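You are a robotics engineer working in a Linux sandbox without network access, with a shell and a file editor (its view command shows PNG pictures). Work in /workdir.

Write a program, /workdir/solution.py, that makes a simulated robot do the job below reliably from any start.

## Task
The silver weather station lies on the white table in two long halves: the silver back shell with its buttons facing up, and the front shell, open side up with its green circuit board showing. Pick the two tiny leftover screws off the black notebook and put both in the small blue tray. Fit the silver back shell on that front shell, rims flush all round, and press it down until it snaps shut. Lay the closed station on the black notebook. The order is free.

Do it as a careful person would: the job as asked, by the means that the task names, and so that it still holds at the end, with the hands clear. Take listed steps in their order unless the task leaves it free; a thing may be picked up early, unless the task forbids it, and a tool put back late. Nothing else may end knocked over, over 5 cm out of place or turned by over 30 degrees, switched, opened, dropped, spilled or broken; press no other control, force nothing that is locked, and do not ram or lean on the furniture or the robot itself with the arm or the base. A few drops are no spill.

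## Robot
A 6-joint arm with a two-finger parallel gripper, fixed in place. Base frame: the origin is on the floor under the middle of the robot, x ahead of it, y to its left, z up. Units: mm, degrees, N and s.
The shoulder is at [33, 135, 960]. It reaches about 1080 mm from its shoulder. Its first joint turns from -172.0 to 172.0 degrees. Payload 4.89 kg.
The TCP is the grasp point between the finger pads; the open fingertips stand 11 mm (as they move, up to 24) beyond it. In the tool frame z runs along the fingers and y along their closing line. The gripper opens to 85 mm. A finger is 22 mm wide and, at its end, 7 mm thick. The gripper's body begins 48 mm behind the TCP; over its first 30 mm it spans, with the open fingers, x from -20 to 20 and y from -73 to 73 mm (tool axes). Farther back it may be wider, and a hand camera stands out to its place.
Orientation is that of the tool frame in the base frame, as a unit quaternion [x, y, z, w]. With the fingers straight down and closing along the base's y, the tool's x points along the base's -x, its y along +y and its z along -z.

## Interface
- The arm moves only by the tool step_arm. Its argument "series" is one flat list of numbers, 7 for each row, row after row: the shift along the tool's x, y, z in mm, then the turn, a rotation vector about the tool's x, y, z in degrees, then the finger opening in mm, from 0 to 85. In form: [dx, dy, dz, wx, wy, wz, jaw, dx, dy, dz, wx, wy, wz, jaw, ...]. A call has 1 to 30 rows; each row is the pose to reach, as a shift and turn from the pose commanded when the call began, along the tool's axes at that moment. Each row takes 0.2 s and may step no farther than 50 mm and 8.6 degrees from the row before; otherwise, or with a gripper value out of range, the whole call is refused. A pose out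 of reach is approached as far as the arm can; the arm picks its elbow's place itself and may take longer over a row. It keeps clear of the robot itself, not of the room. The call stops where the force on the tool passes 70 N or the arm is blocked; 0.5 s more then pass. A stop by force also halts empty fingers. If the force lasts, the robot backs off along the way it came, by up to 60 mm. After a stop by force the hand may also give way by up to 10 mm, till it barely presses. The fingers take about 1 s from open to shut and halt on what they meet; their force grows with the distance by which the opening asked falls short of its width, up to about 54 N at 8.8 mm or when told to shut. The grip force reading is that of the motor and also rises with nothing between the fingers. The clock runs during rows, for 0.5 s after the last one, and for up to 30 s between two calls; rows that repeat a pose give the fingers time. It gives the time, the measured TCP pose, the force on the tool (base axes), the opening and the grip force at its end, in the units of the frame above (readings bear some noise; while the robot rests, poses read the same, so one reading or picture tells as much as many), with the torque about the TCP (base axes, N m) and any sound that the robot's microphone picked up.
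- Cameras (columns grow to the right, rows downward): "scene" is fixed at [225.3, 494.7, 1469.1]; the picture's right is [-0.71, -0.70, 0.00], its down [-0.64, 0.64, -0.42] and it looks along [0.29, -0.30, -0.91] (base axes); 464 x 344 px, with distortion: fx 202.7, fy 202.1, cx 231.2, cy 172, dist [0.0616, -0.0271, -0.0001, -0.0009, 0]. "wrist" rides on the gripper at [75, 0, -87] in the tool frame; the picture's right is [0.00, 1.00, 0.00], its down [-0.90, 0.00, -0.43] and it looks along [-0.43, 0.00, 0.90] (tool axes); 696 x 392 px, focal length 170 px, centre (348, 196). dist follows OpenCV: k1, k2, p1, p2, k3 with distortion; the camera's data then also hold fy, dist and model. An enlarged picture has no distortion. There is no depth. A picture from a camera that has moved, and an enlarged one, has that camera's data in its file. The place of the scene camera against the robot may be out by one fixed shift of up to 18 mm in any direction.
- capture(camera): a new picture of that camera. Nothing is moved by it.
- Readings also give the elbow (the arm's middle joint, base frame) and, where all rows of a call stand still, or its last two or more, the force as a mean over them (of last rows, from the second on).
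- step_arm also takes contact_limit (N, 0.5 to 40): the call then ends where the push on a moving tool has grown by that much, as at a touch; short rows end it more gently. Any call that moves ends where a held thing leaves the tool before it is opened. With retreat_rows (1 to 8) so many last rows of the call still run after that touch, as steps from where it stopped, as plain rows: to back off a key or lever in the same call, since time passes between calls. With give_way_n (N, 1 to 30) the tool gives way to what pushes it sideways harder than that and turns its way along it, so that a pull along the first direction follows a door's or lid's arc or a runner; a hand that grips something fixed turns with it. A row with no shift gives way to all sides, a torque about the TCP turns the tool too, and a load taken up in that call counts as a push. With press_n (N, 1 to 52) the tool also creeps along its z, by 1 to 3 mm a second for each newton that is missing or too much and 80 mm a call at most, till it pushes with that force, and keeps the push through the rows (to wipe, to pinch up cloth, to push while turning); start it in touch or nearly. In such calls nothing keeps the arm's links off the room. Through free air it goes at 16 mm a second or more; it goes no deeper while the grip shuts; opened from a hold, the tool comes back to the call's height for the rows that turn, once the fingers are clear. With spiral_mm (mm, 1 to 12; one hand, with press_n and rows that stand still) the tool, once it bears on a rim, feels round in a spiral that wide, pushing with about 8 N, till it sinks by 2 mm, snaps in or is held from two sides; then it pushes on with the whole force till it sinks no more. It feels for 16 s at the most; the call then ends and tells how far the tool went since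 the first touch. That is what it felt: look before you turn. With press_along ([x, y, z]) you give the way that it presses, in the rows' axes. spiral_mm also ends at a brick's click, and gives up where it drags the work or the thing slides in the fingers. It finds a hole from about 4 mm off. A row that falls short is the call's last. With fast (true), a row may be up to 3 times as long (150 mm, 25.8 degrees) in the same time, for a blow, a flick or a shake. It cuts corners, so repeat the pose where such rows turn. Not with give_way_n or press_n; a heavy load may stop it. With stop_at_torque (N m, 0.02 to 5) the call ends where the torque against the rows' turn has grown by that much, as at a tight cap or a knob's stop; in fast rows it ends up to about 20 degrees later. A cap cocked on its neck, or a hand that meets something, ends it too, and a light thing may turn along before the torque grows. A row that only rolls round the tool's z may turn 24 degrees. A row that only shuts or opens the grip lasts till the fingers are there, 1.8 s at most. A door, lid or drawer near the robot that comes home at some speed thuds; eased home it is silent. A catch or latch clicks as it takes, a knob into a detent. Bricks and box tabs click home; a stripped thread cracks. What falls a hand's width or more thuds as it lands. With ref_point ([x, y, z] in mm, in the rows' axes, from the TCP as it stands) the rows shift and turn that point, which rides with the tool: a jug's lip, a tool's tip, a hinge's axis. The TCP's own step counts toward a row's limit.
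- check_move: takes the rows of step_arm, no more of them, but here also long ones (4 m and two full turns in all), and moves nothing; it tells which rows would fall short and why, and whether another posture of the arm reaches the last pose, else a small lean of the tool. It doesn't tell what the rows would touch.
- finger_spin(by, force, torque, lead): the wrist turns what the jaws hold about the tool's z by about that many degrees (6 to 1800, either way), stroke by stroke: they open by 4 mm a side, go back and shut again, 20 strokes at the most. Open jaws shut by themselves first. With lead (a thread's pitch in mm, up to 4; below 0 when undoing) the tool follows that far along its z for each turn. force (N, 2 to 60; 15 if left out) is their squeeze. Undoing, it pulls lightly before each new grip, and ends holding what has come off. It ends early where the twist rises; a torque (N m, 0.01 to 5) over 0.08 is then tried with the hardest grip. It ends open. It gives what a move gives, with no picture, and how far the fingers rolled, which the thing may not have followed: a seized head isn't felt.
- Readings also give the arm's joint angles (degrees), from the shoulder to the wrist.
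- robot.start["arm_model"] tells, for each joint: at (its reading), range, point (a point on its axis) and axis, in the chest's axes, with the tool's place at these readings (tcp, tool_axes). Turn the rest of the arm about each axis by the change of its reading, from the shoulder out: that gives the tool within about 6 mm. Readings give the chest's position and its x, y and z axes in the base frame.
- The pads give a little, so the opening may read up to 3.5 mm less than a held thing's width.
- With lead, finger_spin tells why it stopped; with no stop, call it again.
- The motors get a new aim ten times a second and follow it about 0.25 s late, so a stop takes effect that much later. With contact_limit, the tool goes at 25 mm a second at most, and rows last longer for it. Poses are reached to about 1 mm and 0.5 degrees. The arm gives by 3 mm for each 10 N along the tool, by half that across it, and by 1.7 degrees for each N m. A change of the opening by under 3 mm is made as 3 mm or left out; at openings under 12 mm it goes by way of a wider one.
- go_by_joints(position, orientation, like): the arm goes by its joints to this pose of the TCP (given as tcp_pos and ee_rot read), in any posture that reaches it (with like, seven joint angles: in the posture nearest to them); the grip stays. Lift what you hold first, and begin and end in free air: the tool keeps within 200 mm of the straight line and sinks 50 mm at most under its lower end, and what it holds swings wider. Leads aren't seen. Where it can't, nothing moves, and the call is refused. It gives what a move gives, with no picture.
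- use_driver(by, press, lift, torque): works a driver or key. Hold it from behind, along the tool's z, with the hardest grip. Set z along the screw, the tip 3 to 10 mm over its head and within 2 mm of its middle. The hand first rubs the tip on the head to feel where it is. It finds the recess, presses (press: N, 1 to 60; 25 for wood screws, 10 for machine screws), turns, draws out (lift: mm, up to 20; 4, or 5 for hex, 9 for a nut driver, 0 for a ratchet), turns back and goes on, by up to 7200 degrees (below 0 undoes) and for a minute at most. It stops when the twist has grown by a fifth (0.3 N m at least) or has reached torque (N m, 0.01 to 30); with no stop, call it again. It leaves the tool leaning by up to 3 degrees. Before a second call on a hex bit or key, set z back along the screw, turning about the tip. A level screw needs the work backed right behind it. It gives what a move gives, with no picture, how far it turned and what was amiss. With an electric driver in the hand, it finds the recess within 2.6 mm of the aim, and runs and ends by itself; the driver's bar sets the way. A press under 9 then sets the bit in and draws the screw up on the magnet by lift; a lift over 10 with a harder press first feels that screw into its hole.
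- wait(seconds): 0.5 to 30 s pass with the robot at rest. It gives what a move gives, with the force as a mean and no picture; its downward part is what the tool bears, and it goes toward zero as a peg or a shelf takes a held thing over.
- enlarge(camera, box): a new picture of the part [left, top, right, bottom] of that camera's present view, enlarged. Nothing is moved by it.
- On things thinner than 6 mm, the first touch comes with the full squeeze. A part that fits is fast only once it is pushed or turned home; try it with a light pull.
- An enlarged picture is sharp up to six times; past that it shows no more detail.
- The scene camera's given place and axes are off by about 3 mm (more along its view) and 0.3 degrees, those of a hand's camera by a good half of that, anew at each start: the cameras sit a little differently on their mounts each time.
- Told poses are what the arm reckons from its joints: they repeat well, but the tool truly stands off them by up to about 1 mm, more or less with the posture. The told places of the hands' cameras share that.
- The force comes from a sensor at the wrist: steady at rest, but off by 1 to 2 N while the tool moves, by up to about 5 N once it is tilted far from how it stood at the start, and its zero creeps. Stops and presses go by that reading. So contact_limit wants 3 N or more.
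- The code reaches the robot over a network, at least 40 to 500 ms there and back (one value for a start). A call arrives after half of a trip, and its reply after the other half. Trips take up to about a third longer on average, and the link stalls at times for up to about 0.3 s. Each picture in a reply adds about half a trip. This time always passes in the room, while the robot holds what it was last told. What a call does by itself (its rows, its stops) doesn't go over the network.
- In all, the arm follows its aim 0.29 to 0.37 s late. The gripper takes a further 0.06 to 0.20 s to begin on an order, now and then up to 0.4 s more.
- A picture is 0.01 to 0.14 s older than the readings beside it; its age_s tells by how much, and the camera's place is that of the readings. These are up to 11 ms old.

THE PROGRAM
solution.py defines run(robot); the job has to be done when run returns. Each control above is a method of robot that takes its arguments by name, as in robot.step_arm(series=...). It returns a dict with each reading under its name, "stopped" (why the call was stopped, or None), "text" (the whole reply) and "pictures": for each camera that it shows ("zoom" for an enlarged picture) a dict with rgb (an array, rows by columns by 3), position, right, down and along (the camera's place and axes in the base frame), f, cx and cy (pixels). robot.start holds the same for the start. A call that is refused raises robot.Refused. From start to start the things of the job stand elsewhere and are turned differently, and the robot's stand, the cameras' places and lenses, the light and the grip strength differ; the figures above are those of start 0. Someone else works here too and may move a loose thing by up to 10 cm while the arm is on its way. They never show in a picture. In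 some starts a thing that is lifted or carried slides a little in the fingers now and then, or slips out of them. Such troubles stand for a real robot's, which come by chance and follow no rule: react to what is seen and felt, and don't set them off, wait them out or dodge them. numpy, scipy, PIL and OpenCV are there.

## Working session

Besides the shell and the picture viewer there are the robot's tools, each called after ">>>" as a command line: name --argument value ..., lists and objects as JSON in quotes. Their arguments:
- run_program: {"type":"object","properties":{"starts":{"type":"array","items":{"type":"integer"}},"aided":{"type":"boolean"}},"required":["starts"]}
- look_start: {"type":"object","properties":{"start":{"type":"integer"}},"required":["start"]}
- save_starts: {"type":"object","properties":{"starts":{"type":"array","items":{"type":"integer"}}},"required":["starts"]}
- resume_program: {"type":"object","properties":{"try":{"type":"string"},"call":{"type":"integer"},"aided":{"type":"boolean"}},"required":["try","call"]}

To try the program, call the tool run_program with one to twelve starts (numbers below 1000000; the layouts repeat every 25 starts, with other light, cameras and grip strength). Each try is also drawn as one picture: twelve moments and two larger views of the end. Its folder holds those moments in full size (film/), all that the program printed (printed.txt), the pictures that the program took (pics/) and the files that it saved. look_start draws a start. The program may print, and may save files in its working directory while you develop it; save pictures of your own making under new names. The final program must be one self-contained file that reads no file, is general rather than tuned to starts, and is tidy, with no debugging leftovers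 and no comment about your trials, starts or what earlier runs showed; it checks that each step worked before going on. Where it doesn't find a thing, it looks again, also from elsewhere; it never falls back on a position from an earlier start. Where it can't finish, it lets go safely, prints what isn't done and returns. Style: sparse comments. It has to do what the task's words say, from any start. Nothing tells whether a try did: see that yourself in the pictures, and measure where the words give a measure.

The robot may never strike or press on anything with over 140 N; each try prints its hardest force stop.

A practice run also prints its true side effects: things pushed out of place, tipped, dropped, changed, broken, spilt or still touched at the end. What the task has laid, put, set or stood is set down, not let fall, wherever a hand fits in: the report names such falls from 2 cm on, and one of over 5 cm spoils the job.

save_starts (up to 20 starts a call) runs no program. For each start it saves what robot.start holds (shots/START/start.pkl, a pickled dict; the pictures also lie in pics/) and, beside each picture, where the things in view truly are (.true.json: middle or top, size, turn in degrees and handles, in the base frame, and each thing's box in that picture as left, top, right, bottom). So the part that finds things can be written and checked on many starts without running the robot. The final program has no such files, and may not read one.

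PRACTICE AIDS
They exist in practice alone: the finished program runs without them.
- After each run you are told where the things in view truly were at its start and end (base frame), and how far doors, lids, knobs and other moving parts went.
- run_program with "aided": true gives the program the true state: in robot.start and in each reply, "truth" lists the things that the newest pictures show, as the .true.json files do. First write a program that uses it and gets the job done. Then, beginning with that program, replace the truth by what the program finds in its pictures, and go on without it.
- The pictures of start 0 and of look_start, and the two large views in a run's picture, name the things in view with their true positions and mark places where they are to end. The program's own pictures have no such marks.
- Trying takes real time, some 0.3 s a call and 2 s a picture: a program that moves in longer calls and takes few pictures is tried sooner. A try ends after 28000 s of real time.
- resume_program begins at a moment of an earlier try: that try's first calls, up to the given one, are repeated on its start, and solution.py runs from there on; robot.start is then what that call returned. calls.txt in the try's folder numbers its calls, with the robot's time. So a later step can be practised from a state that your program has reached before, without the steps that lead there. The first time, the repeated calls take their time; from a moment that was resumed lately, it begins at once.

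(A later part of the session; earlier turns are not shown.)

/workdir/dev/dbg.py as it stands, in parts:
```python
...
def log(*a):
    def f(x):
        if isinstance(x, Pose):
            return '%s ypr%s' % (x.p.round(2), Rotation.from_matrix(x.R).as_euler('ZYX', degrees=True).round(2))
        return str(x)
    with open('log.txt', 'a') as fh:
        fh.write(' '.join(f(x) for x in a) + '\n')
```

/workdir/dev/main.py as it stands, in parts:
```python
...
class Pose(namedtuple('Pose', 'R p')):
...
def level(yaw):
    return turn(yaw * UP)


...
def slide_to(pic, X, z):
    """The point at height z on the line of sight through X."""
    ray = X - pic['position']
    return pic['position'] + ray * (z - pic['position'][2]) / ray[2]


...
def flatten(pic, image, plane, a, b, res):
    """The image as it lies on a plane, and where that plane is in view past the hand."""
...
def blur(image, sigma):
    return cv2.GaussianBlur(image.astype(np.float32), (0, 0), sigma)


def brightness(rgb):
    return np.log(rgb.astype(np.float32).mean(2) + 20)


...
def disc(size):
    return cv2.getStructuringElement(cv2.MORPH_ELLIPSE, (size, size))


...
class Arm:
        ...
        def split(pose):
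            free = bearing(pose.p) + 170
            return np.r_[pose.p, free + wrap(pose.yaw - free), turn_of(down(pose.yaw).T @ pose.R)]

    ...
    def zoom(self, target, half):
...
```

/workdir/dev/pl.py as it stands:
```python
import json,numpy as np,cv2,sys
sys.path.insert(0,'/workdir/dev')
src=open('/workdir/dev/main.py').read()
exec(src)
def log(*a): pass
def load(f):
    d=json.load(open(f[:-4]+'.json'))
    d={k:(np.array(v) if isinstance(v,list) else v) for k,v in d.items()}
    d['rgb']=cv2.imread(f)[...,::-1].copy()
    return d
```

View /workdir/pics/a.png

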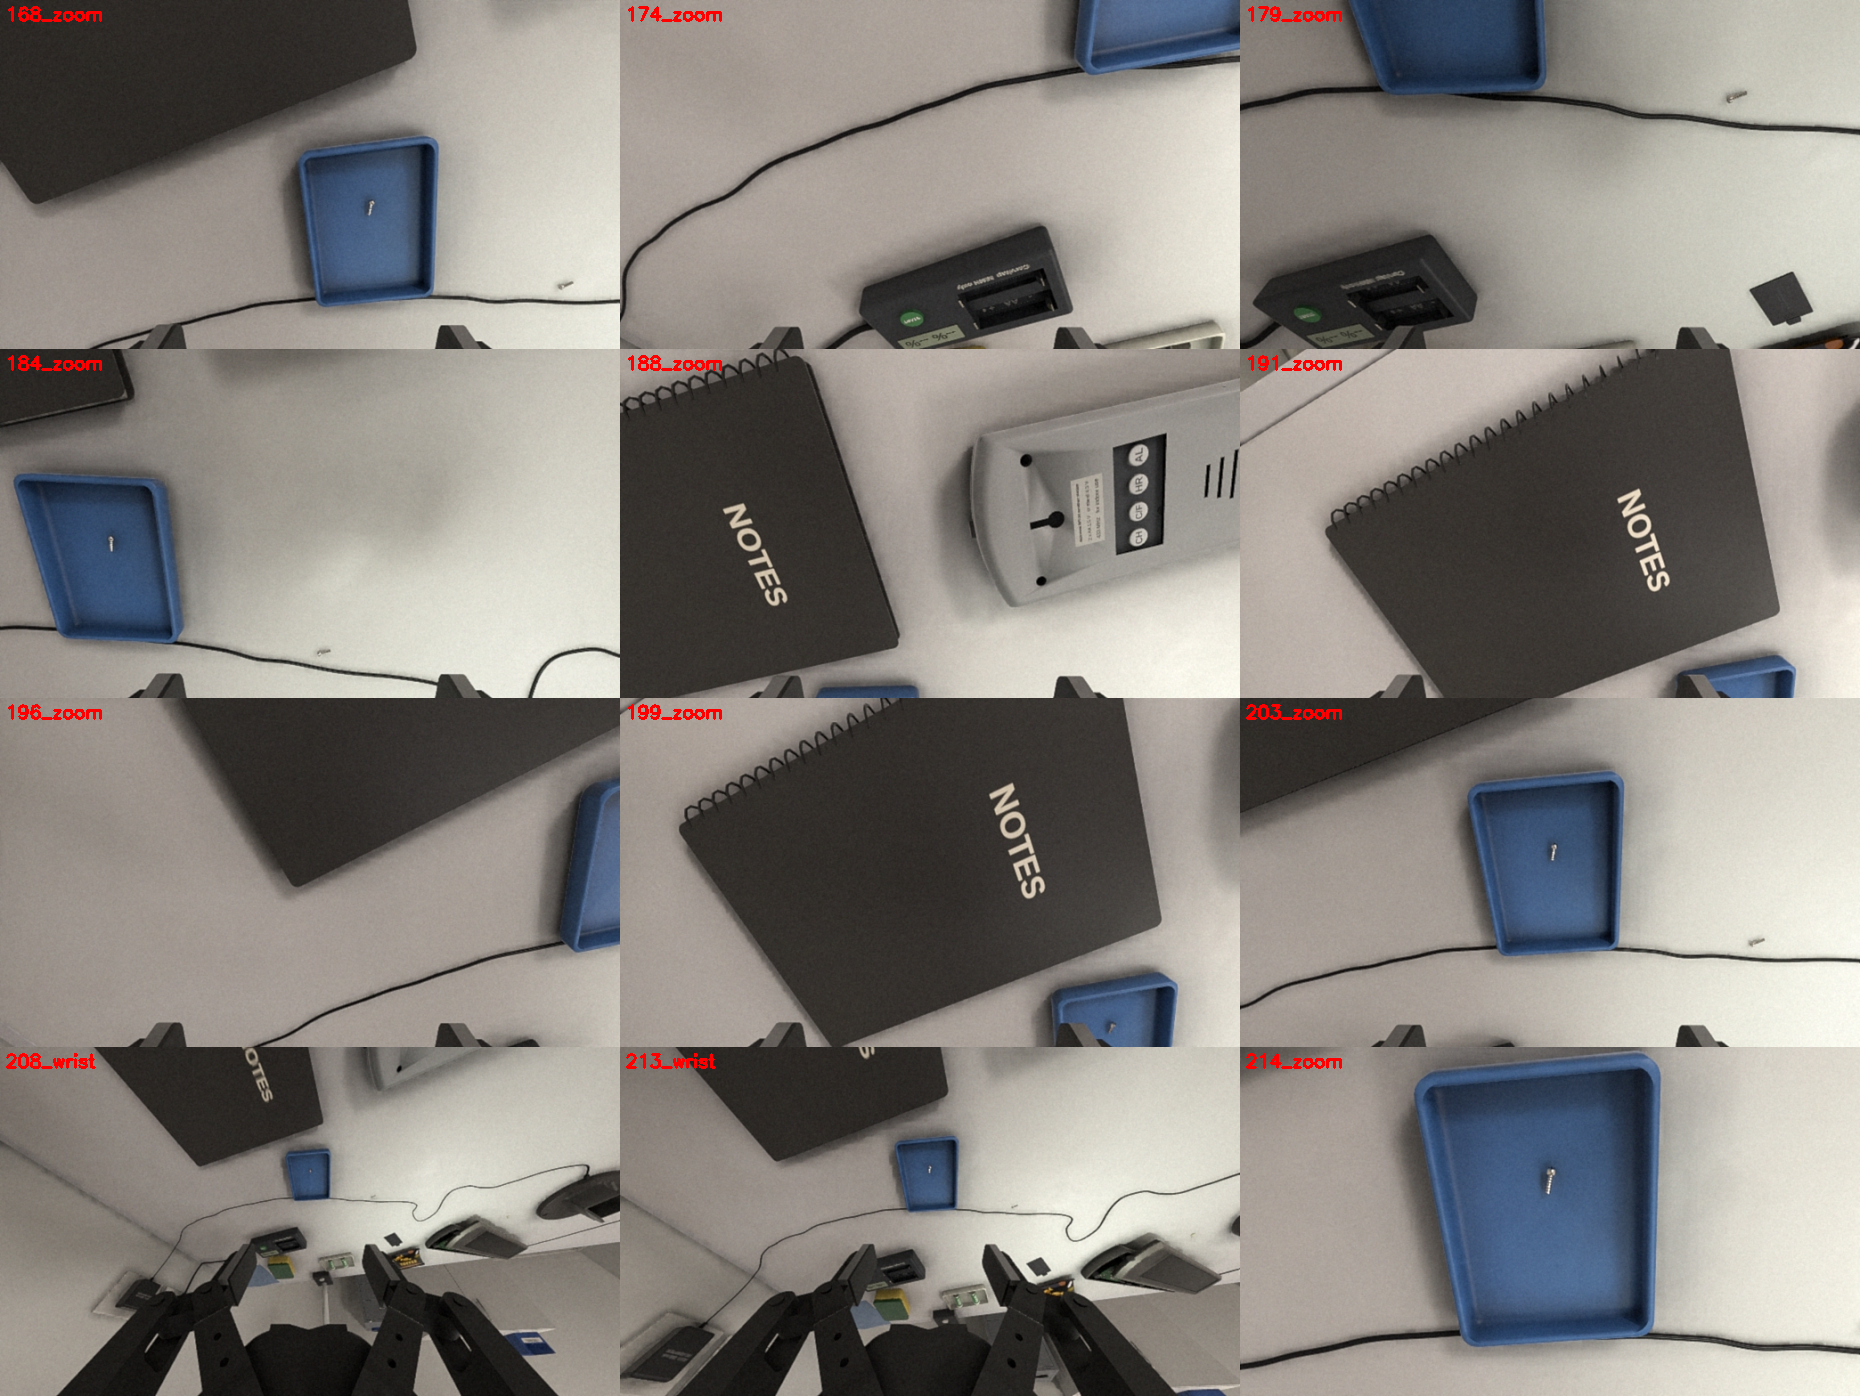

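View /workdir/pics/b.png

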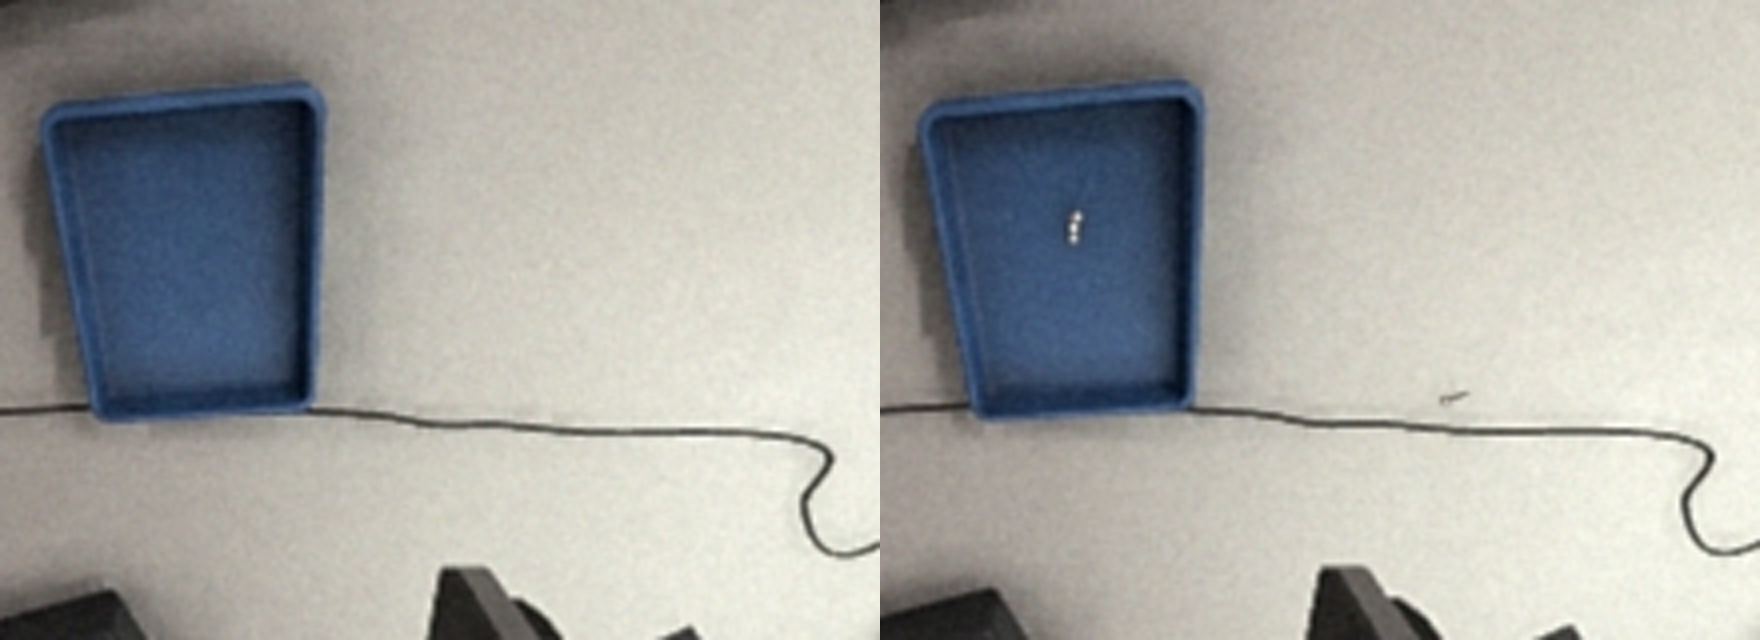

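```bash
cd /workdir && cat > dev/st.py <<'E'
import re,glob,sys,numpy as np
num=r'-?\d+\.?\d*'
for d in sorted(sum([glob.glob(f'runs/{p}') for p in sys.argv[1:]],[])):
    L=open(d+'/log.txt').read().split('\n'); skew=0; scr=None
    for i,l in enumerate(L):
        if l.startswith('   held'): skew=float(re.findall(num,l)[1])
        if l.startswith('   screw'): v=list(map(float,re.findall(num,l))); scr=v
        if "'contact_limit': 3}" in l and scr and float(re.findall(num,l)[7])>10:
            v=list(map(float,re.findall(num,l))); g=list(map(float,re.findall(num,L[i+1]))); h=list(map(float,re.findall(num,L[i+2])))
            a=np.radians(scr[3]); e=np.array([np.cos(a),np.sin(a)]); n=np.array([-e[1],e[0]])
            if e@np.array(scr[:2])>0: e,n=-e,-n
            dd=np.array(v[1:3])-scr[:2]
            print(d[5:],'skew %.2f  along %.1f lat %.2f (net %.2f) z %.1f fz %.1f open %.1f | %.1f %.0fN dz %.1f'%(skew,dd@e,dd@n,dd@n-skew,v[3],v[6],v[7],g[7],g[8],g[3]-v[3]),'MISS' if 'MISS' in L[i+3] else '')
E
python3 dev/st.py '022*' '023*'; sed -n 1,80p dev/x4.py
```

```text
022_start3 skew 2.07  along -0.6 lat 2.33 (net 0.26) z 797.0 fz 1.1 open 18.4 | 3.2 38N dz 0.0 
022_start3 skew 2.07  along -0.3 lat 2.43 (net 0.36) z 796.9 fz 0.9 open 18.0 | 3.2 38N dz 0.0 
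022_start4 skew 1.95  along 0.2 lat 2.56 (net 0.61) z 796.8 fz 1.1 open 17.6 | 3.2 22N dz 0.1 
022_start4 skew 1.95  along -0.5 lat 2.09 (net 0.14) z 796.9 fz 0.5 open 18.4 | 3.2 56N dz 0.0 
022_start6 skew 0.26  along 0.7 lat 0.37 (net 0.11) z 796.6 fz 1.6 open 18.4 | 3.2 40N dz 0.1 
022_start6 skew 0.26  along 2.0 lat -1.12 (net -1.38) z 796.4 fz 1.4 open 18.4 | 3.2 40N dz 0.2 
022_start7 skew 1.68  along 0.9 lat 1.05 (net -0.63) z 798.1 fz 1.0 open 17.6 | 3.1 49N dz 0.0 
022_start7 skew 1.68  along 0.2 lat 0.91 (net -0.77) z 798.1 fz 1.2 open 17.6 | 2.1 7N dz 1.5 MISS
022_start7 skew 1.68  along -0.5 lat 1.77 (net 0.09) z 798.0 fz 0.5 open 18.1 | 3.1 49N dz 0.0 
022_start8 skew -0.03  along -0.1 lat -0.11 (net -0.08) z 797.6 fz 0.4 open 18.0 | 3.3 17N dz 0.1 
022_start8 skew -0.03  along -0.4 lat 1.16 (net 1.19) z 797.2 fz 0.8 open 18.5 | 3.3 49N dz 0.1 
022_start9 skew -0.52  along -1.5 lat -1.09 (net -0.57) z 796.6 fz -0.2 open 18.5 | 3.1 49N dz 0.1 
022_start9 skew -0.52  along 0.2 lat -1.63 (net -1.11) z 796.7 fz -0.1 open 17.9 | 2.1 0N dz 1.6 MISS
022_start9 skew -0.52  along -0.0 lat -0.60 (net -0.08) z 796.8 fz 0.4 open 17.9 | 3.1 48N dz 0.0 
023_start10 skew 0.32  along 1.2 lat -0.68 (net -1.00) z 796.9 fz 0.4 open 18.5 | 3.1 49N dz 0.0 
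023_start10 skew 0.32  along 0.6 lat 0.51 (net 0.19) z 797.0 fz 0.3 open 18.5 | 3.1 48N dz 0.0 
023_start11 skew -0.56  along -0.3 lat -0.55 (net 0.01) z 797.3 fz 0.6 open 18.0 | 3.2 52N dz -0.1 
023_start11 skew -0.56  along -0.8 lat -0.39 (net 0.17) z 797.2 fz 1.1 open 18.4 | 2.0 0N dz 2.9 MISS
023_start11 skew -0.56  along -0.0 lat -0.68 (net -0.12) z 797.3 fz 1.1 open 18.0 | 3.2 52N dz 0.0 
023_start12 skew -0.89  along -0.8 lat -0.01 (net 0.88) z 797.1 fz 0.7 open 18.8 | 3.2 20N dz 0.2 
023_start12 skew -0.89  along -0.2 lat -1.74 (net -0.85) z 797.2 fz 0.3 open 17.7 | 3.2 52N dz 0.1 
023_start13 skew 0.97  along -0.7 lat 0.71 (net -0.26) z 797.0 fz 1.1 open 17.7 | 3.2 14N dz 0.0 
023_start13 skew 0.97  along 2.0 lat 0.23 (net -0.74) z 796.8 fz 0.5 open 17.9 | 2.1 0N dz 3.0 MISS
023_start13 skew 0.97  along 0.3 lat 1.40 (net 0.43) z 797.0 fz 0.6 open 17.9 | 2.1 0N dz 2.2 MISS
023_start13 skew 0.97  along -0.2 lat 1.68 (net 0.71) z 797.0 fz 5.0 open 17.9 | 0.0 34N dz 2.8 MISS
023_start13 skew 0.97  along -0.2 lat 1.05 (net 0.08) z 796.7 fz 1.0 open 17.9 | 3.2 13N dz 0.1 
023_start14 skew -1.34  along -1.5 lat -0.88 (net 0.46) z 797.4 fz 1.3 open 18.4 | 3.2 14N dz 0.0 
023_start14 skew -1.34  along -1.1 lat -0.34 (net 1.00) z 797.5 fz 0.7 open 17.9 | 3.2 17N dz 0.1 
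023_start15 skew 0.37  along 0.4 lat -0.02 (net -0.39) z 796.8 fz 1.0 open 18.4 | 0.0 12N dz 2.7 MISS
023_start15 skew 0.37  along 0.3 lat 0.25 (net -0.12) z 796.7 fz 0.8 open 18.0 | 3.2 49N dz 0.1 
023_start15 skew 0.37  along -0.1 lat -0.01 (net -0.38) z 796.7 fz 0.7 open 17.6 | 0.0 44N dz 2.9 MISS
023_start15 skew 0.37  along -0.1 lat 0.63 (net 0.26) z 796.9 fz 1.2 open 18.0 | 2.0 0N dz 0.0 MISS
023_start15 skew 0.37  along -0.0 lat 0.18 (net -0.19) z 796.9 fz 0.4 open 18.0 | 0.0 43N dz 0.0 MISS
023_start15 skew 0.37  along -0.2 lat 0.30 (net -0.07) z 796.9 fz 0.6 open 18.0 | 1.6 0N dz 0.1 MISS
023_start15 skew 0.37  along 0.5 lat 0.63 (net 0.26) z 796.9 fz 0.7 open 17.6 | 0.0 43N dz 0.1 MISS
023_start16 skew -0.72  along 1.4 lat -1.34 (net -0.62) z 796.5 fz 0.7 open 18.2 | 3.2 46N dz 0.2 
023_start16 skew -0.72  along 0.1 lat -0.85 (net -0.13) z 796.6 fz 0.3 open 17.6 | 1.6 0N dz 1.9 MISS
023_start16 skew -0.72  along 0.1 lat -1.68 (net -0.96) z 796.6 fz 0.1 open 17.6 | 3.2 14N dz -0.1 
023_start17 skew -0.18  along 0.4 lat -0.58 (net -0.40) z 797.2 fz 0.3 open 18.2 | 3.0 46N dz 0.1 
023_start17 skew -0.18  along -0.2 lat -0.69 (net -0.51) z 797.1 fz 0.7 open 17.9 | 3.0 46N dz 0.1 

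def run(robot):
    job = Job(robot); arm = job.arm
    screws = job.screws_on_notebook()
    screw = max(screws, key=lambda s: s.p[0])
    book = job.seen['notebook']
    CAL = 1.2 if robot.start['tcp_pos'][0] < 300 else 0.4
    rng = np.random.default_rng(int(robot.start['tcp_pos'][0]))
    sizes = []
    olog = globals()['log']
    def spy(*a):
        if str(a[0]).startswith('   blob') and np.linalg.norm(a[1]) < 14: sizes.append(float(a[0].split()[1]))
        olog(*a)
    globals()['log'] = spy
    def trial(name, dz=0, across=0, jaw=0, along=0, look=False, jaw0=18, stage=None, **opt):
        nonlocal screw
        for _ in range(6):
            free = bearing(screw.p) + 180
            above = Pose(down(free + wrap(screw.yaw + across - free, 180)), screw.p + (TIP + 20) * UP)
            arm.travel(above, jaw=18)
            sizes.clear()
            near = find_screws(arm.zoom(screw.p, 58), Pose(level(above.yaw), screw.p), 15, 12)
            if not near:
                screw = min(job.screws_on_notebook(), key=lambda s: apart(s.p, screw.p)); continue
            last, screw = screw, min(near, key=lambda s: apart(s.p, screw.p))
            if sizes and sizes[0] < 6.4:
                log('TRIAL   upright, toppling')
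                a = level(bearing(screw.p) + 45)[:, 0] * (1 if (book.p - screw.p) @ level(bearing(screw.p) + 45)[:, 0] > 0 else -1)
                arm.jaw = 0
                arm.move(Pose(arm.aim.R, screw.p - 22 * a + (TIP + 20) * UP), hold=3)
                arm.move(Pose(arm.aim.R, screw.p - 22 * a + (TIP + 3) * UP), step=8)
                arm.move(Pose(arm.aim.R, screw.p + 0 * a + (TIP + 3) * UP), step=5)
                screw = screw.moved(10 * a)
                continue
            if apart(screw.p, last.p) < 5 and abs(wrap(screw.yaw - last.yaw, 180)) < 20: break
        R = down(free + wrap(screw.yaw + across - free, 180))
        arm.jaw = jaw0
        arm.move(Pose(R, screw.p + (TIP + 3) * UP + R[:, 1] * (CAL + rng.uniform(-1.3, 1.3)) + R[:, 0] * along), step=8, hold=2)
        arm.touch(12, force=3)
        z0 = arm.pose.p[2]
        if dz: arm.move(arm.aim.moved(dz * UP), hold=1)
        z1 = arm.pose.p[2]; f1 = arm.reading['contact_force'][2]
        y = arm.pose.inverse().at(*screw.p)[1] + CAL
        tilt0 = arm.pose.R
        if stage: arm.grip(stage, hold=3)
        o1 = arm.opening
        arm.jaw = jaw; arm.follow([arm.aim] * 3, **opt)
        r = arm.reading
        res = (r['opening'], r['finger_force'], float(round(r['tcp_pos'][2] - z1, 1)), r['contact_force'][2], (r['stopped'] or '')[18:60])
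        if 'press_n' in opt: arm.follow(arm.way(arm.aim.moved(12 * UP), 3)); arm.aim = arm.pose
        top = arm.aim.at_height(z0 + 8)
        arm.follow(arm.way(top, 3) + [top])
        log('TRIAL', name, 'y %.1f' % y, 'z %.1f %+.1f f %.1f' % (z0, z1 - z0, f1), res, 'held', arm.opening, 'yaw %.0f' % above.yaw, 'pre', o1)
        if look: arm.zoom(arm.pose.at(0, 0, 22), 40)
        if arm.opening > 1.2:
            arm.move(arm.aim.at_height(z0 + 0.8), step=3)
        arm.grip(18)
    for k in range(14):
        trial('stage5', stage=5)
        trial('jaw2', jaw=2)
        trial('jaw2.9', jaw=2.9)
        trial('diag', across=35)
        trial('stage6-2', stage=6, jaw=2.4)
```

```bash
cd /workdir && for f in $(grep -l TRIAL runs/*/log.txt); do echo $f; python3 - $f <<'E'
import sys,re,collections
c=collections.OrderedDict()
for l in open(sys.argv[1]):
    if l.startswith('TRIAL') and 'held' in l:
        n=l.split()[1]; h=float(l.split('held')[1].split()[0]); c.setdefault(n,[]).append(h)
for n,v in c.items(): print('   ',n,v)
E
done; cat runs/023_start17/calls.txt | sed -n 98,112p | cut -c1-200
```

```text
runs/014_start1/log.txt
runs/015_start1/log.txt
runs/016_start0/log.txt
runs/016_start1/log.txt
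runs/017_start0/log.txt
    stage5 [3.1, 3.1, 0.0, 3.1, 3.1, 3.1]
    jaw2 [3.1, 3.1, 3.1, 3.1, 3.1, 3.1]
    jaw2.9 [2.0, 3.1, 3.1, 3.1, 3.1, 3.1]
    diag [3.1, 3.1, 0.0, 3.1, 3.1, 3.1]
    stage6-2 [3.1, 3.1, 3.1, 3.1, 3.1]
runs/017_start1/log.txt
98 120.4 s enlarge
99 120.5 s check_move
100 123.0 s step_arm
101 123.1 s capture
102 124.0 s check_move
103 126.5 s step_arm
104 126.6 s capture
105 127.3 s enlarge
106 127.5 s check_move
107 129.2 s step_arm
108 132.1 s step_arm
109 132.2 s enlarge
110 134.1 s step_arm
111 136.3 s step_arm
112 138.2 s step_armTraceback (most recent call last):
  File "<stdin>", line 5, in <module>
ValueError: could not convert string to float: 'thing'
Traceback (most recent call last):
  File "<stdin>", line 5, in <module>
ValueError: could not convert string to float: 'thing'
Traceback (most recent call last):
  File "<stdin>", line 5, in <module>
ValueError: could not convert string to float: 'thing'
Traceback (most recent call last):
  File "<stdin>", line 5, in <module>
ValueError: could not convert string to float: 'thing'
Traceback (most recent call last):
  File "<stdin>", line 5, in <module>
ValueError: could not convert string to float: 'thing'
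```

```bash
cd /workdir && cat > dev/tr.py <<'E'
import sys,re,collections
for f in sys.argv[1:]:
    print(f); c=collections.OrderedDict()
    for l in open(f):
        m=re.search(r'\) held (-?[\d.]+)',l)
        if l.startswith('TRIAL') and m: c.setdefault(l.split()[1],[]).append(float(m.group(1)))
    for n,v in c.items(): print('   ',n,'%d/%d'%(sum(x>2.4 for x in v),len(v)),v)
E
python3 dev/tr.py $(grep -l TRIAL runs/*/log.txt); grep TRIAL runs/017_start1/log.txt | cut -c1-170 | head -40; cat dev/x3.py | tail -12; cat dev/x2.py | tail -12
```

```text
runs/014_start1/log.txt
    across 2/26 [0.0, 0.0, 3.2, 1.6, 1.6, 1.6, 1.6, 1.6, 1.6, 1.6, 1.6, 1.6, 1.6, 1.6, 1.6, 1.6, 1.6, 1.6, 1.6, 1.6, 1.6, 1.6, 1.6, 2.3, 1.6, 3.2]
runs/015_start1/log.txt
    base 5/5 [3.2, 3.2, 3.2, 3.2, 3.2]
    pre8 4/5 [0.0, 3.2, 3.2, 3.2, 3.2]
    jaw2 5/5 [3.2, 3.2, 3.2, 3.2, 3.2]
    across 1/5 [8.7, 0.0, 0.0, 0.0, 0.0]
    pre15 3/4 [3.2, 3.2, 3.2, 0.0]
    lift 0/4 [0.0, 0.0, 0.0, 2.3]
runs/016_start0/log.txt
    base 11/14 [3.1, 3.1, 3.1, 0.0, 0.0, 3.1, 3.1, 3.1, 3.1, 0.0, 3.1, 3.1, 3.1, 3.1]
    pre10 10/14 [0.0, 3.1, 3.1, 3.1, 3.1, 0.0, 3.1, 0.0, 3.1, 3.1, 0.0, 3.1, 3.1, 3.1]
    pre20 11/14 [0.0, 3.1, 3.1, 3.1, 3.1, 3.1, 3.1, 3.1, 0.0, 3.1, 0.0, 3.1, 3.1, 3.1]
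    press6 11/14 [3.1, 3.1, 3.1, 3.1, 3.1, 0.0, 3.1, 3.1, 0.0, 3.1, 3.1, 3.1, 3.1, 0.0]
    jaw12 10/14 [3.1, 0.0, 3.1, 3.1, 3.1, 3.1, 0.0, 3.1, 0.0, 3.1, 3.1, 3.1, 0.0, 3.1]
runs/016_start1/log.txt
    base 9/14 [3.2, 3.2, 0.0, 3.2, 1.6, 0.0, 3.2, 3.2, 3.2, 3.2, 0.0, 0.0, 3.2, 3.2]
    pre10 12/14 [3.2, 3.2, 3.2, 3.2, 0.0, 3.2, 3.2, 3.2, 0.0, 3.2, 3.2, 3.2, 3.2, 3.2]
    pre20 11/14 [3.2, 3.2, 3.2, 3.2, 3.2, 3.2, 3.2, 3.2, 3.2, 3.7, 0.0, 0.0, 3.2, 0.0]
    press6 10/14 [3.2, 3.2, 3.7, 3.2, 0.0, 0.0, 3.2, 0.0, 3.2, 3.2, 0.0, 3.2, 3.2, 3.2]
    jaw12 10/14 [0.0, 0.0, 3.2, 3.2, 3.2, 3.2, 3.2, 3.2, 0.0, 3.2, 3.2, 0.0, 3.2, 3.2]
runs/017_start0/log.txt
    stage5 5/6 [3.1, 3.1, 0.0, 3.1, 3.1, 3.1]
    jaw2 6/6 [3.1, 3.1, 3.1, 3.1, 3.1, 3.1]
    jaw2.9 5/6 [2.0, 3.1, 3.1, 3.1, 3.1, 3.1]
    diag 5/6 [3.1, 3.1, 0.0, 3.1, 3.1, 3.1]
    stage6-2 5/5 [3.1, 3.1, 3.1, 3.1, 3.1]
runs/017_start1/log.txt
    stage5 12/13 [3.2, 3.2, 0.0, 3.2, 3.2, 3.2, 3.2, 3.2, 3.2, 3.2, 3.2, 3.2, 3.2]
    jaw2 10/13 [3.2, 3.2, 3.2, 2.1, 3.2, 3.2, 3.2, 2.1, 3.2, 3.2, 3.2, 3.2, 2.1]
    jaw2.9 10/12 [3.2, 3.2, 2.1, 3.2, 3.2, 3.2, 3.2, 3.2, 3.2, 3.2, 3.2, 2.1]
    diag 6/12 [3.7, 3.2, 0.0, 0.0, 3.2, 3.2, 0.0, 3.2, 0.0, 3.2, 0.0, 0.0]
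    stage6-2 3/12 [2.1, 2.1, 3.2, 2.1, 1.6, 3.2, 2.1, 3.2, 2.1, 2.1, 2.1, 2.1]
TRIAL stage5 y -0.6 z 796.7 +0.0 f 1.0 (3.2, 49.1, 0.0, 0.6, '') held 3.2 yaw -117 pre 4.8
TRIAL jaw2 y -0.0 z 796.8 +0.0 f 1.4 (3.2, 48.8, 0.1, 0.8, '') held 3.2 yaw -120 pre 17.9
TRIAL jaw2.9 y -0.1 z 796.7 +0.0 f 0.9 (3.2, 17.3, 0.1, 0.6, '') held 3.2 yaw -117 pre 17.9
TRIAL diag y -0.7 z 796.8 +0.0 f 0.8 (3.7, 49.0, 0.1, 0.7, '') held 3.7 yaw -83 pre 17.9
TRIAL stage6-2 y 2.0 z 796.9 +0.0 f -0.1 (11.3, 0.1, 0.2, -0.6, '') held 2.1 yaw -96 pre 6.0
TRIAL stage5 y -0.3 z 796.5 +0.0 f 1.2 (3.2, 48.9, 0.0, 0.7, '') held 3.2 yaw -84 pre 5.3
TRIAL jaw2 y -0.0 z 796.5 +0.0 f 0.6 (3.2, 48.6, 0.1, 0.7, '') held 3.2 yaw -81 pre 17.9
TRIAL jaw2.9 y 0.3 z 796.6 +0.0 f 0.7 (3.2, 17.3, 0.1, 0.2, '') held 3.2 yaw -76 pre 17.9
TRIAL diag y -0.5 z 796.7 +0.0 f 0.7 (3.2, 47.8, 0.3, 1.1, '') held 3.2 yaw 138 pre 17.9
TRIAL stage6-2 y -0.4 z 796.8 +0.0 f 0.3 (3.2, 34.1, 0.2, 0.0, '') held 2.1 yaw 123 pre 6.0
TRIAL stage5 y 0.7 z 796.6 +0.0 f 0.8 (0.0, 43.8, 2.7, 6.1, '') held 0.0 yaw -105 pre 4.8
TRIAL jaw2 y -0.7 z 796.7 +0.0 f 1.0 (3.2, 48.2, 0.0, 0.2, '') held 3.2 yaw -103 pre 17.9
TRIAL jaw2.9 y -1.5 z 796.6 +0.0 f 1.2 (0.0, 11.9, 2.9, 5.3, '') held 2.1 yaw -103 pre 17.9
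TRIAL diag y -0.8 z 796.8 +0.0 f 1.0 (0.0, 44.3, 2.4, 5.4, '') held 0.0 yaw 122 pre 17.9
TRIAL stage6-2 y -0.2 z 796.8 +0.0 f 0.3 (3.2, 28.3, 0.1, -0.1, '') held 3.2 yaw 115 pre 6.0
TRIAL stage5 y 0.9 z 796.6 +0.0 f 0.8 (3.2, 49.0, 0.0, 0.4, '') held 3.2 yaw 121 pre 6.0
TRIAL jaw2 y -0.6 z 796.5 +0.0 f 1.1 (2.1, 0.1, 1.7, 1.3, 'the held thing left the tool; the commande') held 2.1 yaw 125 pre 17.9
TRIAL jaw2.9 y 0.9 z 796.8 +0.0 f 1.3 (3.2, 16.3, 0.1, 1.0, '') held 3.2 yaw -122 pre 17.9
TRIAL diag y -1.2 z 796.5 +0.0 f 1.5 (0.0, 43.5, 3.1, 5.9, '') held 0.0 yaw -86 pre 17.9
TRIAL stage6-2 y 1.0 z 796.8 +0.0 f 0.9 (3.7, 38.2, 0.1, 0.7, '') held 2.1 yaw -91 pre 5.5
TRIAL stage5 y -1.2 z 796.8 +0.0 f 0.7 (3.2, 48.0, 0.1, 1.1, '') held 3.2 yaw 118 pre 5.3
TRIAL jaw2 y -0.1 z 796.9 +0.0 f 1.1 (3.2, 49.3, 0.1, 0.7, '') held 3.2 yaw 118 pre 17.9
TRIAL jaw2.9 y 0.7 z 796.9 +0.0 f 1.0 (3.2, 17.0, 0.1, 0.9, '') held 3.2 yaw -80 pre 17.9
TRIAL diag y -1.0 z 796.8 +0.0 f 0.9 (3.2, 48.6, 0.0, 0.7, '') held 3.2 yaw 133 pre 17.9
TRIAL stage6-2 y 0.6 z 796.7 +0.0 f 1.0 (2.1, 0.5, 2.5, 5.1, '') held 1.6 yaw 137 pre 6.0
TRIAL stage5 y -0.6 z 796.8 +0.0 f 1.0 (3.2, 48.9, 0.0, 0.6, '') held 3.2 yaw 133 pre 6.0
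TRIAL jaw2 y -1.4 z 796.9 +0.0 f 1.2 (3.2, 48.5, 0.2, 0.2, '') held 3.2 yaw 132 pre 17.9
TRIAL jaw2.9 y -1.1 z 796.7 +0.0 f 1.2 (3.2, 17.4, 0.1, 1.7, '') held 3.2 yaw 132 pre 17.9
TRIAL diag y -1.1 z 796.9 +0.0 f 0.7 (3.2, 48.3, 0.3, 1.2, '') held 3.2 yaw 156 pre 17.9
TRIAL stage6-2 y 1.1 z 796.8 +0.0 f 0.3 (10.8, 0.0, 0.1, 0.4, '') held 3.2 yaw 155 pre 6.0
TRIAL stage5 y 1.0 z 796.7 +0.0 f 0.5 (3.2, 48.1, 0.3, 0.5, '') held 3.2 yaw 158 pre 6.0
TRIAL jaw2 y 0.8 z 796.8 +0.0 f -0.1 (3.2, 49.3, 0.0, 0.7, '') held 3.2 yaw 159 pre 17.9
TRIAL jaw2.9 y 0.5 z 796.8 +0.0 f 0.8 (3.2, 16.8, 0.0, 0.6, '') held 3.2 yaw 161 pre 17.9
TRIAL diag y 0.3 z 796.9 +0.0 f 1.2 (0.0, 43.6, 2.5, 6.8, '') held 0.0 yaw -166 pre 17.9
TRIAL stage6-2 y 0.6 z 796.9 +0.0 f 0.9 (2.8, 11.7, 0.7, 3.4, '') held 2.1 yaw -167 pre 6.9
TRIAL stage5 y 0.2 z 796.8 +0.0 f 1.7 (3.2, 48.9, 0.0, 1.4, '') held 3.2 yaw -165 pre 3.9
TRIAL jaw2 y -1.0 z 796.9 +0.0 f 1.2 (0.0, 17.3, 2.4, 8.3, '') held 2.1 yaw -167 pre 17.9
TRIAL jaw2.9 y -0.3 z 796.9 +0.0 f 0.2 (3.2, 17.2, 0.0, 0.5, '') held 3.2 yaw -167 pre 17.9
TRIAL diag y 1.4 z 796.7 +0.0 f 1.8 (3.2, 48.5, 0.3, 2.5, '') held 3.2 yaw -132 pre 17.9
TRIAL stage6-2 y -1.7 z 796.7 +0.0 f 1.2 (3.2, 16.7, 0.1, 0.7, '') held 3.2 yaw -134 pre 6.0
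        arm.follow(arm.way(top, 3) + [top])
        log('TRIAL', name, 'y %.1f' % y, 'z %.1f %+.1f f %.1f' % (z0, z1 - z0, f1), res, 'held', arm.opening, 'yaw %.0f' % above.yaw, 'tilt', turn_of(down(above.yaw).T @ tilt0).round(2))
        if look: arm.zoom(arm.pose.at(0, 0, 22), 40)
        if arm.opening > 1.2:
            arm.move(arm.aim.at_height(z0 + 0.8), step=3)
        arm.grip(18)
    for k in range(14):
        trial('base')
        trial('pre10', dz=-4.5)
        trial('pre20', dz=-9)
        trial('press6', press_n=6)
        trial('jaw12', jaw0=12)
        log('TRIAL', name, 'y %.1f' % y, 'z %.1f %+.1f f %.1f' % (z0, z1 - z0, f1), res, 'held', arm.opening)
        if look: arm.zoom(arm.pose.at(0, 0, 22), 40)
        if arm.opening > 1.2:
            arm.move(arm.aim.at_height(z0 + 0.8), step=3)
        arm.grip(18)
    for k in range(6):
        trial('base', look=k < 2)
        trial('pre8', dz=-3, look=k < 1)
        trial('jaw2', jaw=2, look=k < 1)
        trial('across', across=90, look=k < 1)
        trial('pre15', dz=-6)
        trial('lift', dz=0.7)
```

```bash
cd /workdir && python3 - <<'E'
import json,glob
f=sorted(glob.glob('shots/*/pics/*wrist.true.json'))[0]
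d=json.load(open(f))
for t in (d if isinstance(d,list) else d.get('things',d)): print(str(t)[:260])
E
nproc
```

```text
{'name': 'screw tray', 'centre': [720.0, 652.0, 770.0], 'size': [90.0, 70.0, 16.0], 'yaw': -144.0, 'tilt': 2, 'foot_top_z': [760.0, 780.0], 'box': [501, 223, 546, 263]}
{'name': 'silver weather station', 'centre': [566.0, 495.0, 767.0], 'size': [235.0, 85.0, 14.0], 'yaw': -45.0, 'tilt': 0, 'foot_top_z': [760.0, 774.0], 'box': [422, 130, 546, 227]}
{'name': 'notebook', 'centre': [750.0, 283.0, 766.0], 'size': [155.0, 210.0, 13.0], 'yaw': 45.0, 'tilt': 0, 'foot_top_z': [760.0, 773.0], 'box': [321, 208, 411, 287]}
2
```

```bash
cd /workdir && python3 - <<'E'
import json,glob,collections
c=collections.Counter(); ex={}
for f in glob.glob('shots/*/pics/*.true.json'):
    for t in json.load(open(f)): c[t['name']]+=1; ex[t['name']]=t
for k in c: print(c[k],ex[k])
E
```

```text
Traceback (most recent call last):
  File "<stdin>", line 4, in <module>
TypeError: string indices must be integers, not 'str'
```

```bash
cd /workdir && python3 - <<'E'
import json,glob,collections
c=collections.Counter(); ex={}
for f in glob.glob('shots/*/pics/*.true.json'):
    d=json.load(open(f))
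    for t in d['things']: c[t['name']]+=1; ex[t['name']]=t
for k in c: print(c[k],ex[k])
E
grep -h 'screw' runs/*/log.txt | grep -v '^   screw\|STEP' | head -5
```

```text
50 {'name': 'screw tray', 'centre': [540.0, 643.0, 768.0], 'size': [90.0, 70.0, 16.0], 'yaw': 38.0, 'tilt': 0, 'foot_top_z': [760.0, 776.0], 'box': [185, 232, 212, 265]}
50 {'name': 'silver weather station', 'centre': [495.0, 495.0, 767.0], 'size': [235.0, 85.0, 14.0], 'yaw': -45.0, 'tilt': 0, 'foot_top_z': [760.0, 774.0], 'box': [151, 189, 218, 217]}
50 {'name': 'notebook', 'centre': [679.0, 283.0, 766.0], 'size': [155.0, 210.0, 13.0], 'yaw': 45.0, 'tilt': 0, 'foot_top_z': [760.0, 773.0], 'box': [71, 167, 143, 216]}
22 {'name': 'silver station back shell', 'centre': [283.0, 707.0, 770.0], 'size': [235.0, 85.0, 19.0], 'yaw': -45.0, 'tilt': 1, 'foot_top_z': [760.0, 781.0], 'box': [235, 199, 303, 227]}
14 {'name': 'silver station battery cover', 'centre': [232.0, 829.0, 779.0], 'size': [62.0, 30.0, 3.0], 'yaw': -45.0, 'tilt': 1, 'foot_top_z': [777.0, 781.0], 'box': [136, 148, 146, 151]}
2 {'name': 'cross-head screwdriver', 'centre': [378.0, 866.0, 769.0], 'size': [165.0, 18.0, 18.0], 'yaw': -25.0, 'tilt': 0, 'foot_top_z': [760.0, 778.0], 'box': [169, 117, 196, 120]}
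2 {'name': 'stand cord', 'centre': [794.0, 501.0, 765.0], 'corners': [[512.0, 860.0, 764.0], [505.0, 841.0, 762.0], [1113.0, 203.0, 851.0], [1113.0, 204.0, 819.0]], 'top_z': 851.0, 'box': [173, 225, 312, 247]}
2 {'name': 'silver station alarm button', 'centre': [302.0, 663.0, 778.0], 'handles': [[302.0, 663.0, 779.0]], 'moves': 'slides', 'axis': [-0.01, -0.02, -1.0], 'now': -0.0, 'shut_open': [0.0, 1.0]}
2 {'name': 'silver station hour button', 'centre': [310.0, 671.0, 778.0], 'handles': [[310.0, 671.0, 779.0]], 'moves': 'slides', 'axis': [-0.01, -0.02, -1.0], 'now': -0.0, 'shut_open': [0.0, 1.0]}
2 {'name': 'silver station unit button', 'centre': [319.0, 680.0, 778.0], 'handles': [[319.0, 680.0, 779.0]], 'moves': 'slides', 'axis': [-0.01, -0.02, -1.0], 'now': -0.0, 'shut_open': [0.0, 1.0]}
2 {'name': 'silver station channel button', 'centre': [327.0, 688.0, 777.0], 'handles': [[327.0, 688.0, 779.0]], 'moves': 'slides', 'axis': [-0.01, -0.02, -1.0], 'now': -0.0, 'shut_open': [0.0, 1.0]}
T case screw [721.0, 558.0, 762.0] 146.0 83 [759.0, 764.0]
T screw tray [569.0, 701.0, 768.0] -22.0 0 [760.0, 776.0]
```

```bash
cd /workdir && cat > dev/t8.py <<'E'
exec(open('/workdir/dev/pl.py').read())
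import glob
cases=[('023_start15/pics/139_zoom.png',(665.7,318.7,774.5)),('023_start15/pics/147_zoom.png',(671,327,774.5)),('023_start15/pics/155_zoom.png',(671,329,774.5)),
('023_start17/pics/179_zoom.png',(792,566,761.5)),('023_start17/pics/184_zoom.png',(792,566,761.5)),('023_start17/pics/153_zoom.png',(802,429,763.5))]
for f in sorted(glob.glob('runs/023_start15/pics/19[0-9]_zoom.png'))[:1]: cases.append((f[5:],(671,329,774.5)))
rows=[[],[],[],[]]
for f,p in cases:
    pic=load('runs/'+f); res=0.125
    flat,seen=flatten(pic,brightness(pic['rgb']),Pose(level(45),np.array(p,float)),16,16,res)
    print(f,np.linalg.norm(pic['position']-p)/pic['f'])
    g=blur(flat,0.8)
    rows[0].append(np.clip((flat-3.8)*140,0,255))
    for k,d in enumerate((7,11,15)):
        t=cv2.morphologyEx(g,cv2.MORPH_CLOSE,disc(d))-cv2.morphologyEx(g,cv2.MORPH_OPEN,disc(d))
        rows[k+1].append(np.clip(t*300,0,255))
cv2.imwrite('pics/a.png',np.vstack([np.hstack(r) for r in rows]).astype(np.uint8))
E
python3 dev/t8.py
```

```text
023_start15/pics/139_zoom.png 0.14218299998907244
023_start15/pics/147_zoom.png 0.14876611506344636
023_start15/pics/155_zoom.png 0.14823046418665045
023_start17/pics/179_zoom.png 0.5105302977771272
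023_start17/pics/184_zoom.png 0.5773428238597876
023_start17/pics/153_zoom.png 0.3075821475207142
023_start15/pics/197_zoom.png 0.5045502424292906
```

View /workdir/pics/a.png

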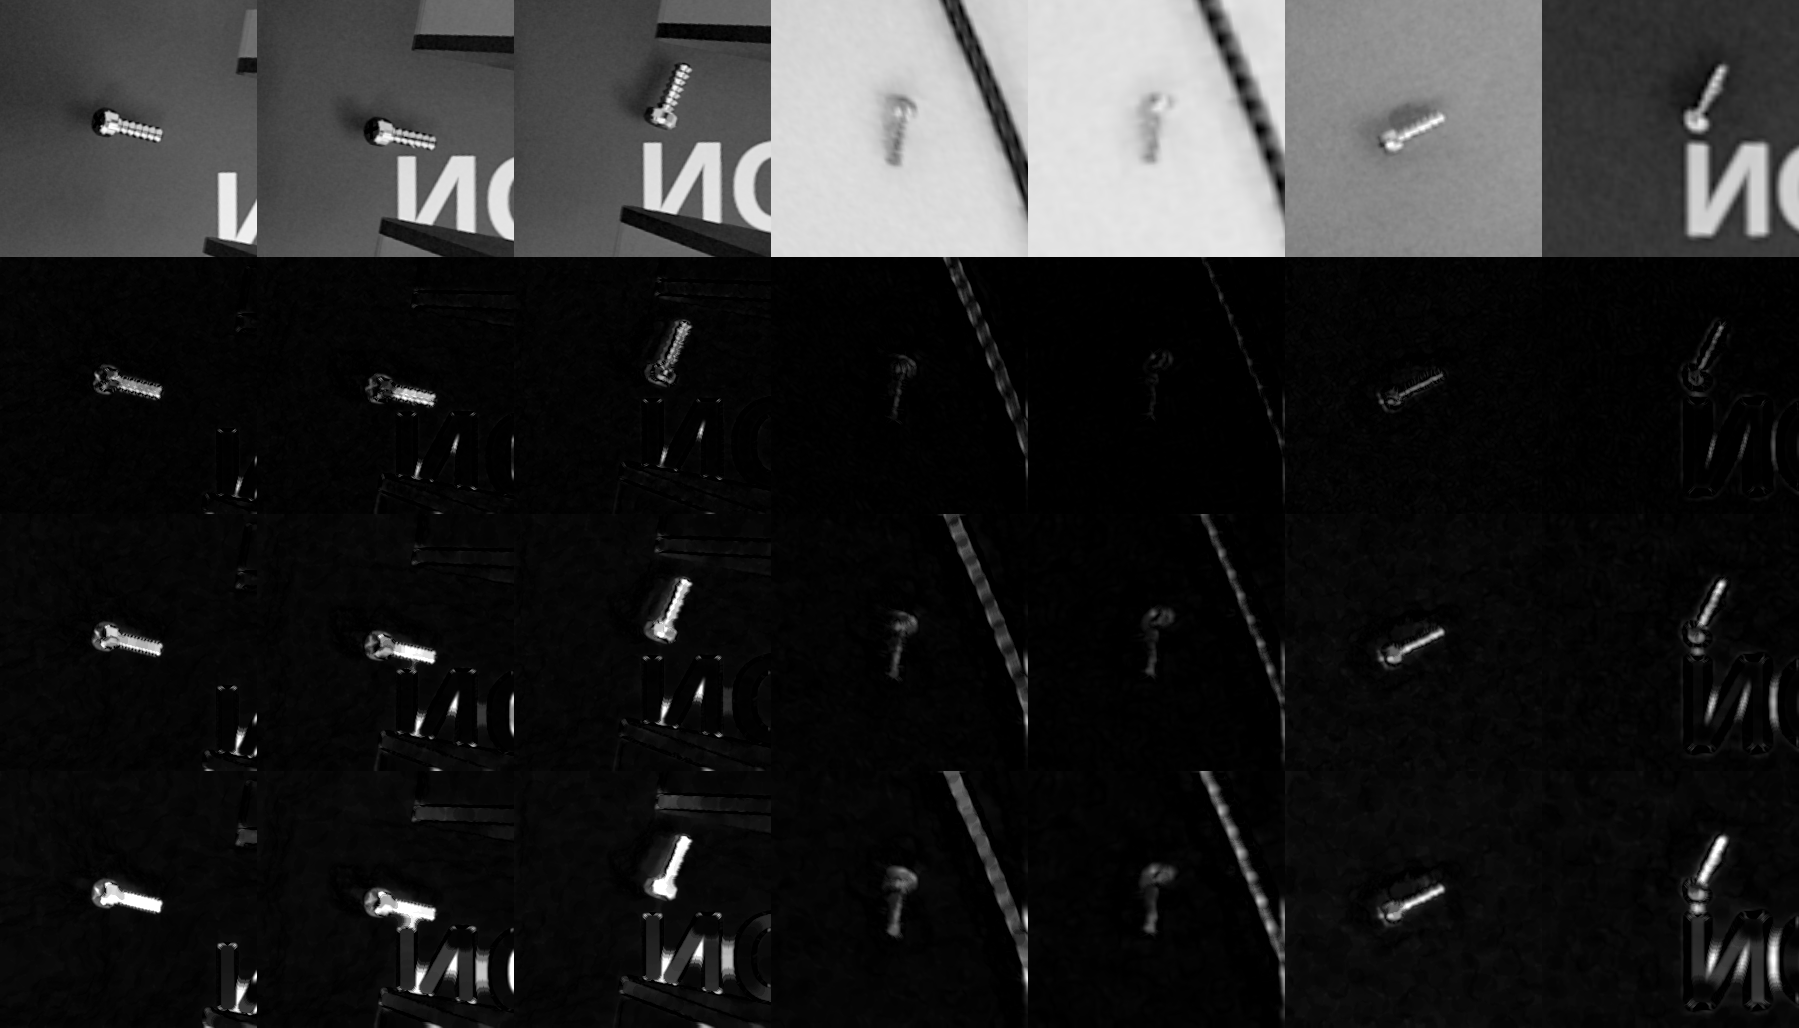

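```bash
cd /workdir && cat > dev/t9.py <<'E'
exec(open('/workdir/dev/pl.py').read())
import glob,pickle
out=[]
for d in sorted(glob.glob('runs/0*')):
    try: f0=json.load(open(d+'/pics/000_wrist.json'))['f']
    except Exception: continue
    for f in sorted(glob.glob(d+'/pics/*zoom.png')):
        j=json.load(open(f[:-4]+'.json'))
        if abs(348*f0/j['f']-58)<2.5:
            pic=load(f); H,W=pic['rgb'].shape[:2]
            ray=pic['along']+pic['right']*(W/2-pic['cx'])/pic['f']+pic['down']*(H/2-pic['cy'])/pic['f']
            m=np.median(pic['rgb'][100:250,250:450])
            z=761.5 if m>120 else 774.5
            p=slide_to(pic,pic['position']+ray,z)
            out.append((f,p,m,np.linalg.norm(p-pic['position'])/pic['f']))
pickle.dump(out,open('dev/hovers.pkl','wb'))
import collections
print(len(out),collections.Counter((f.split('/')[1],m>120) for f,p,m,r in out))
E
python3 dev/t9.py
```

```text
457 Counter({('017_start1', np.False_): 83, ('016_start1', np.False_): 82, ('016_start0', np.False_): 78, ('014_start1', np.False_): 40, ('015_start1', np.False_): 34, ('017_start0', np.False_): 31, ('006_start0', np.False_): 9, ('018_start0', np.False_): 8, ('022_start9', np.False_): 8, ('023_start15', np.False_): 8, ('023_start13', np.False_): 7, ('013_start1', np.False_): 4, ('017_start0', np.True_): 4, ('018_start2', np.False_): 4, ('022_start7', np.False_): 4, ('023_start16', np.False_): 4, ('018_start18', np.False_): 3, ('018_start3', np.False_): 3, ('023_start11', np.False_): 3, ('004_start0', np.False_): 2, ('005_start0', np.False_): 2, ('018_start4', np.False_): 2, ('018_start5', np.False_): 2, ('022_start3', np.False_): 2, ('022_start4', np.False_): 2, ('022_start6', np.False_): 2, ('022_start8', np.False_): 2, ('023_start10', np.False_): 2, ('023_start12',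 np.False_): 2, ('023_start14', np.False_): 2, ('023_start17', np.False_): 2, ('004_start0', np.True_): 1, ('005_start0', np.True_): 1, ('006_start0', np.True_): 1, ('012_start0', np.False_): 1, ('012_start1', np.False_): 1, ('012_start10', np.False_): 1, ('012_start11', np.False_): 1, ('012_start2', np.False_): 1, ('012_start3', np.False_): 1, ('012_start4', np.False_): 1, ('012_start5', np.False_): 1, ('012_start6', np.False_): 1, ('012_start7', np.False_): 1, ('012_start8', np.False_): 1, ('012_start9', np.False_): 1, ('016_start0', np.True_): 1})
```

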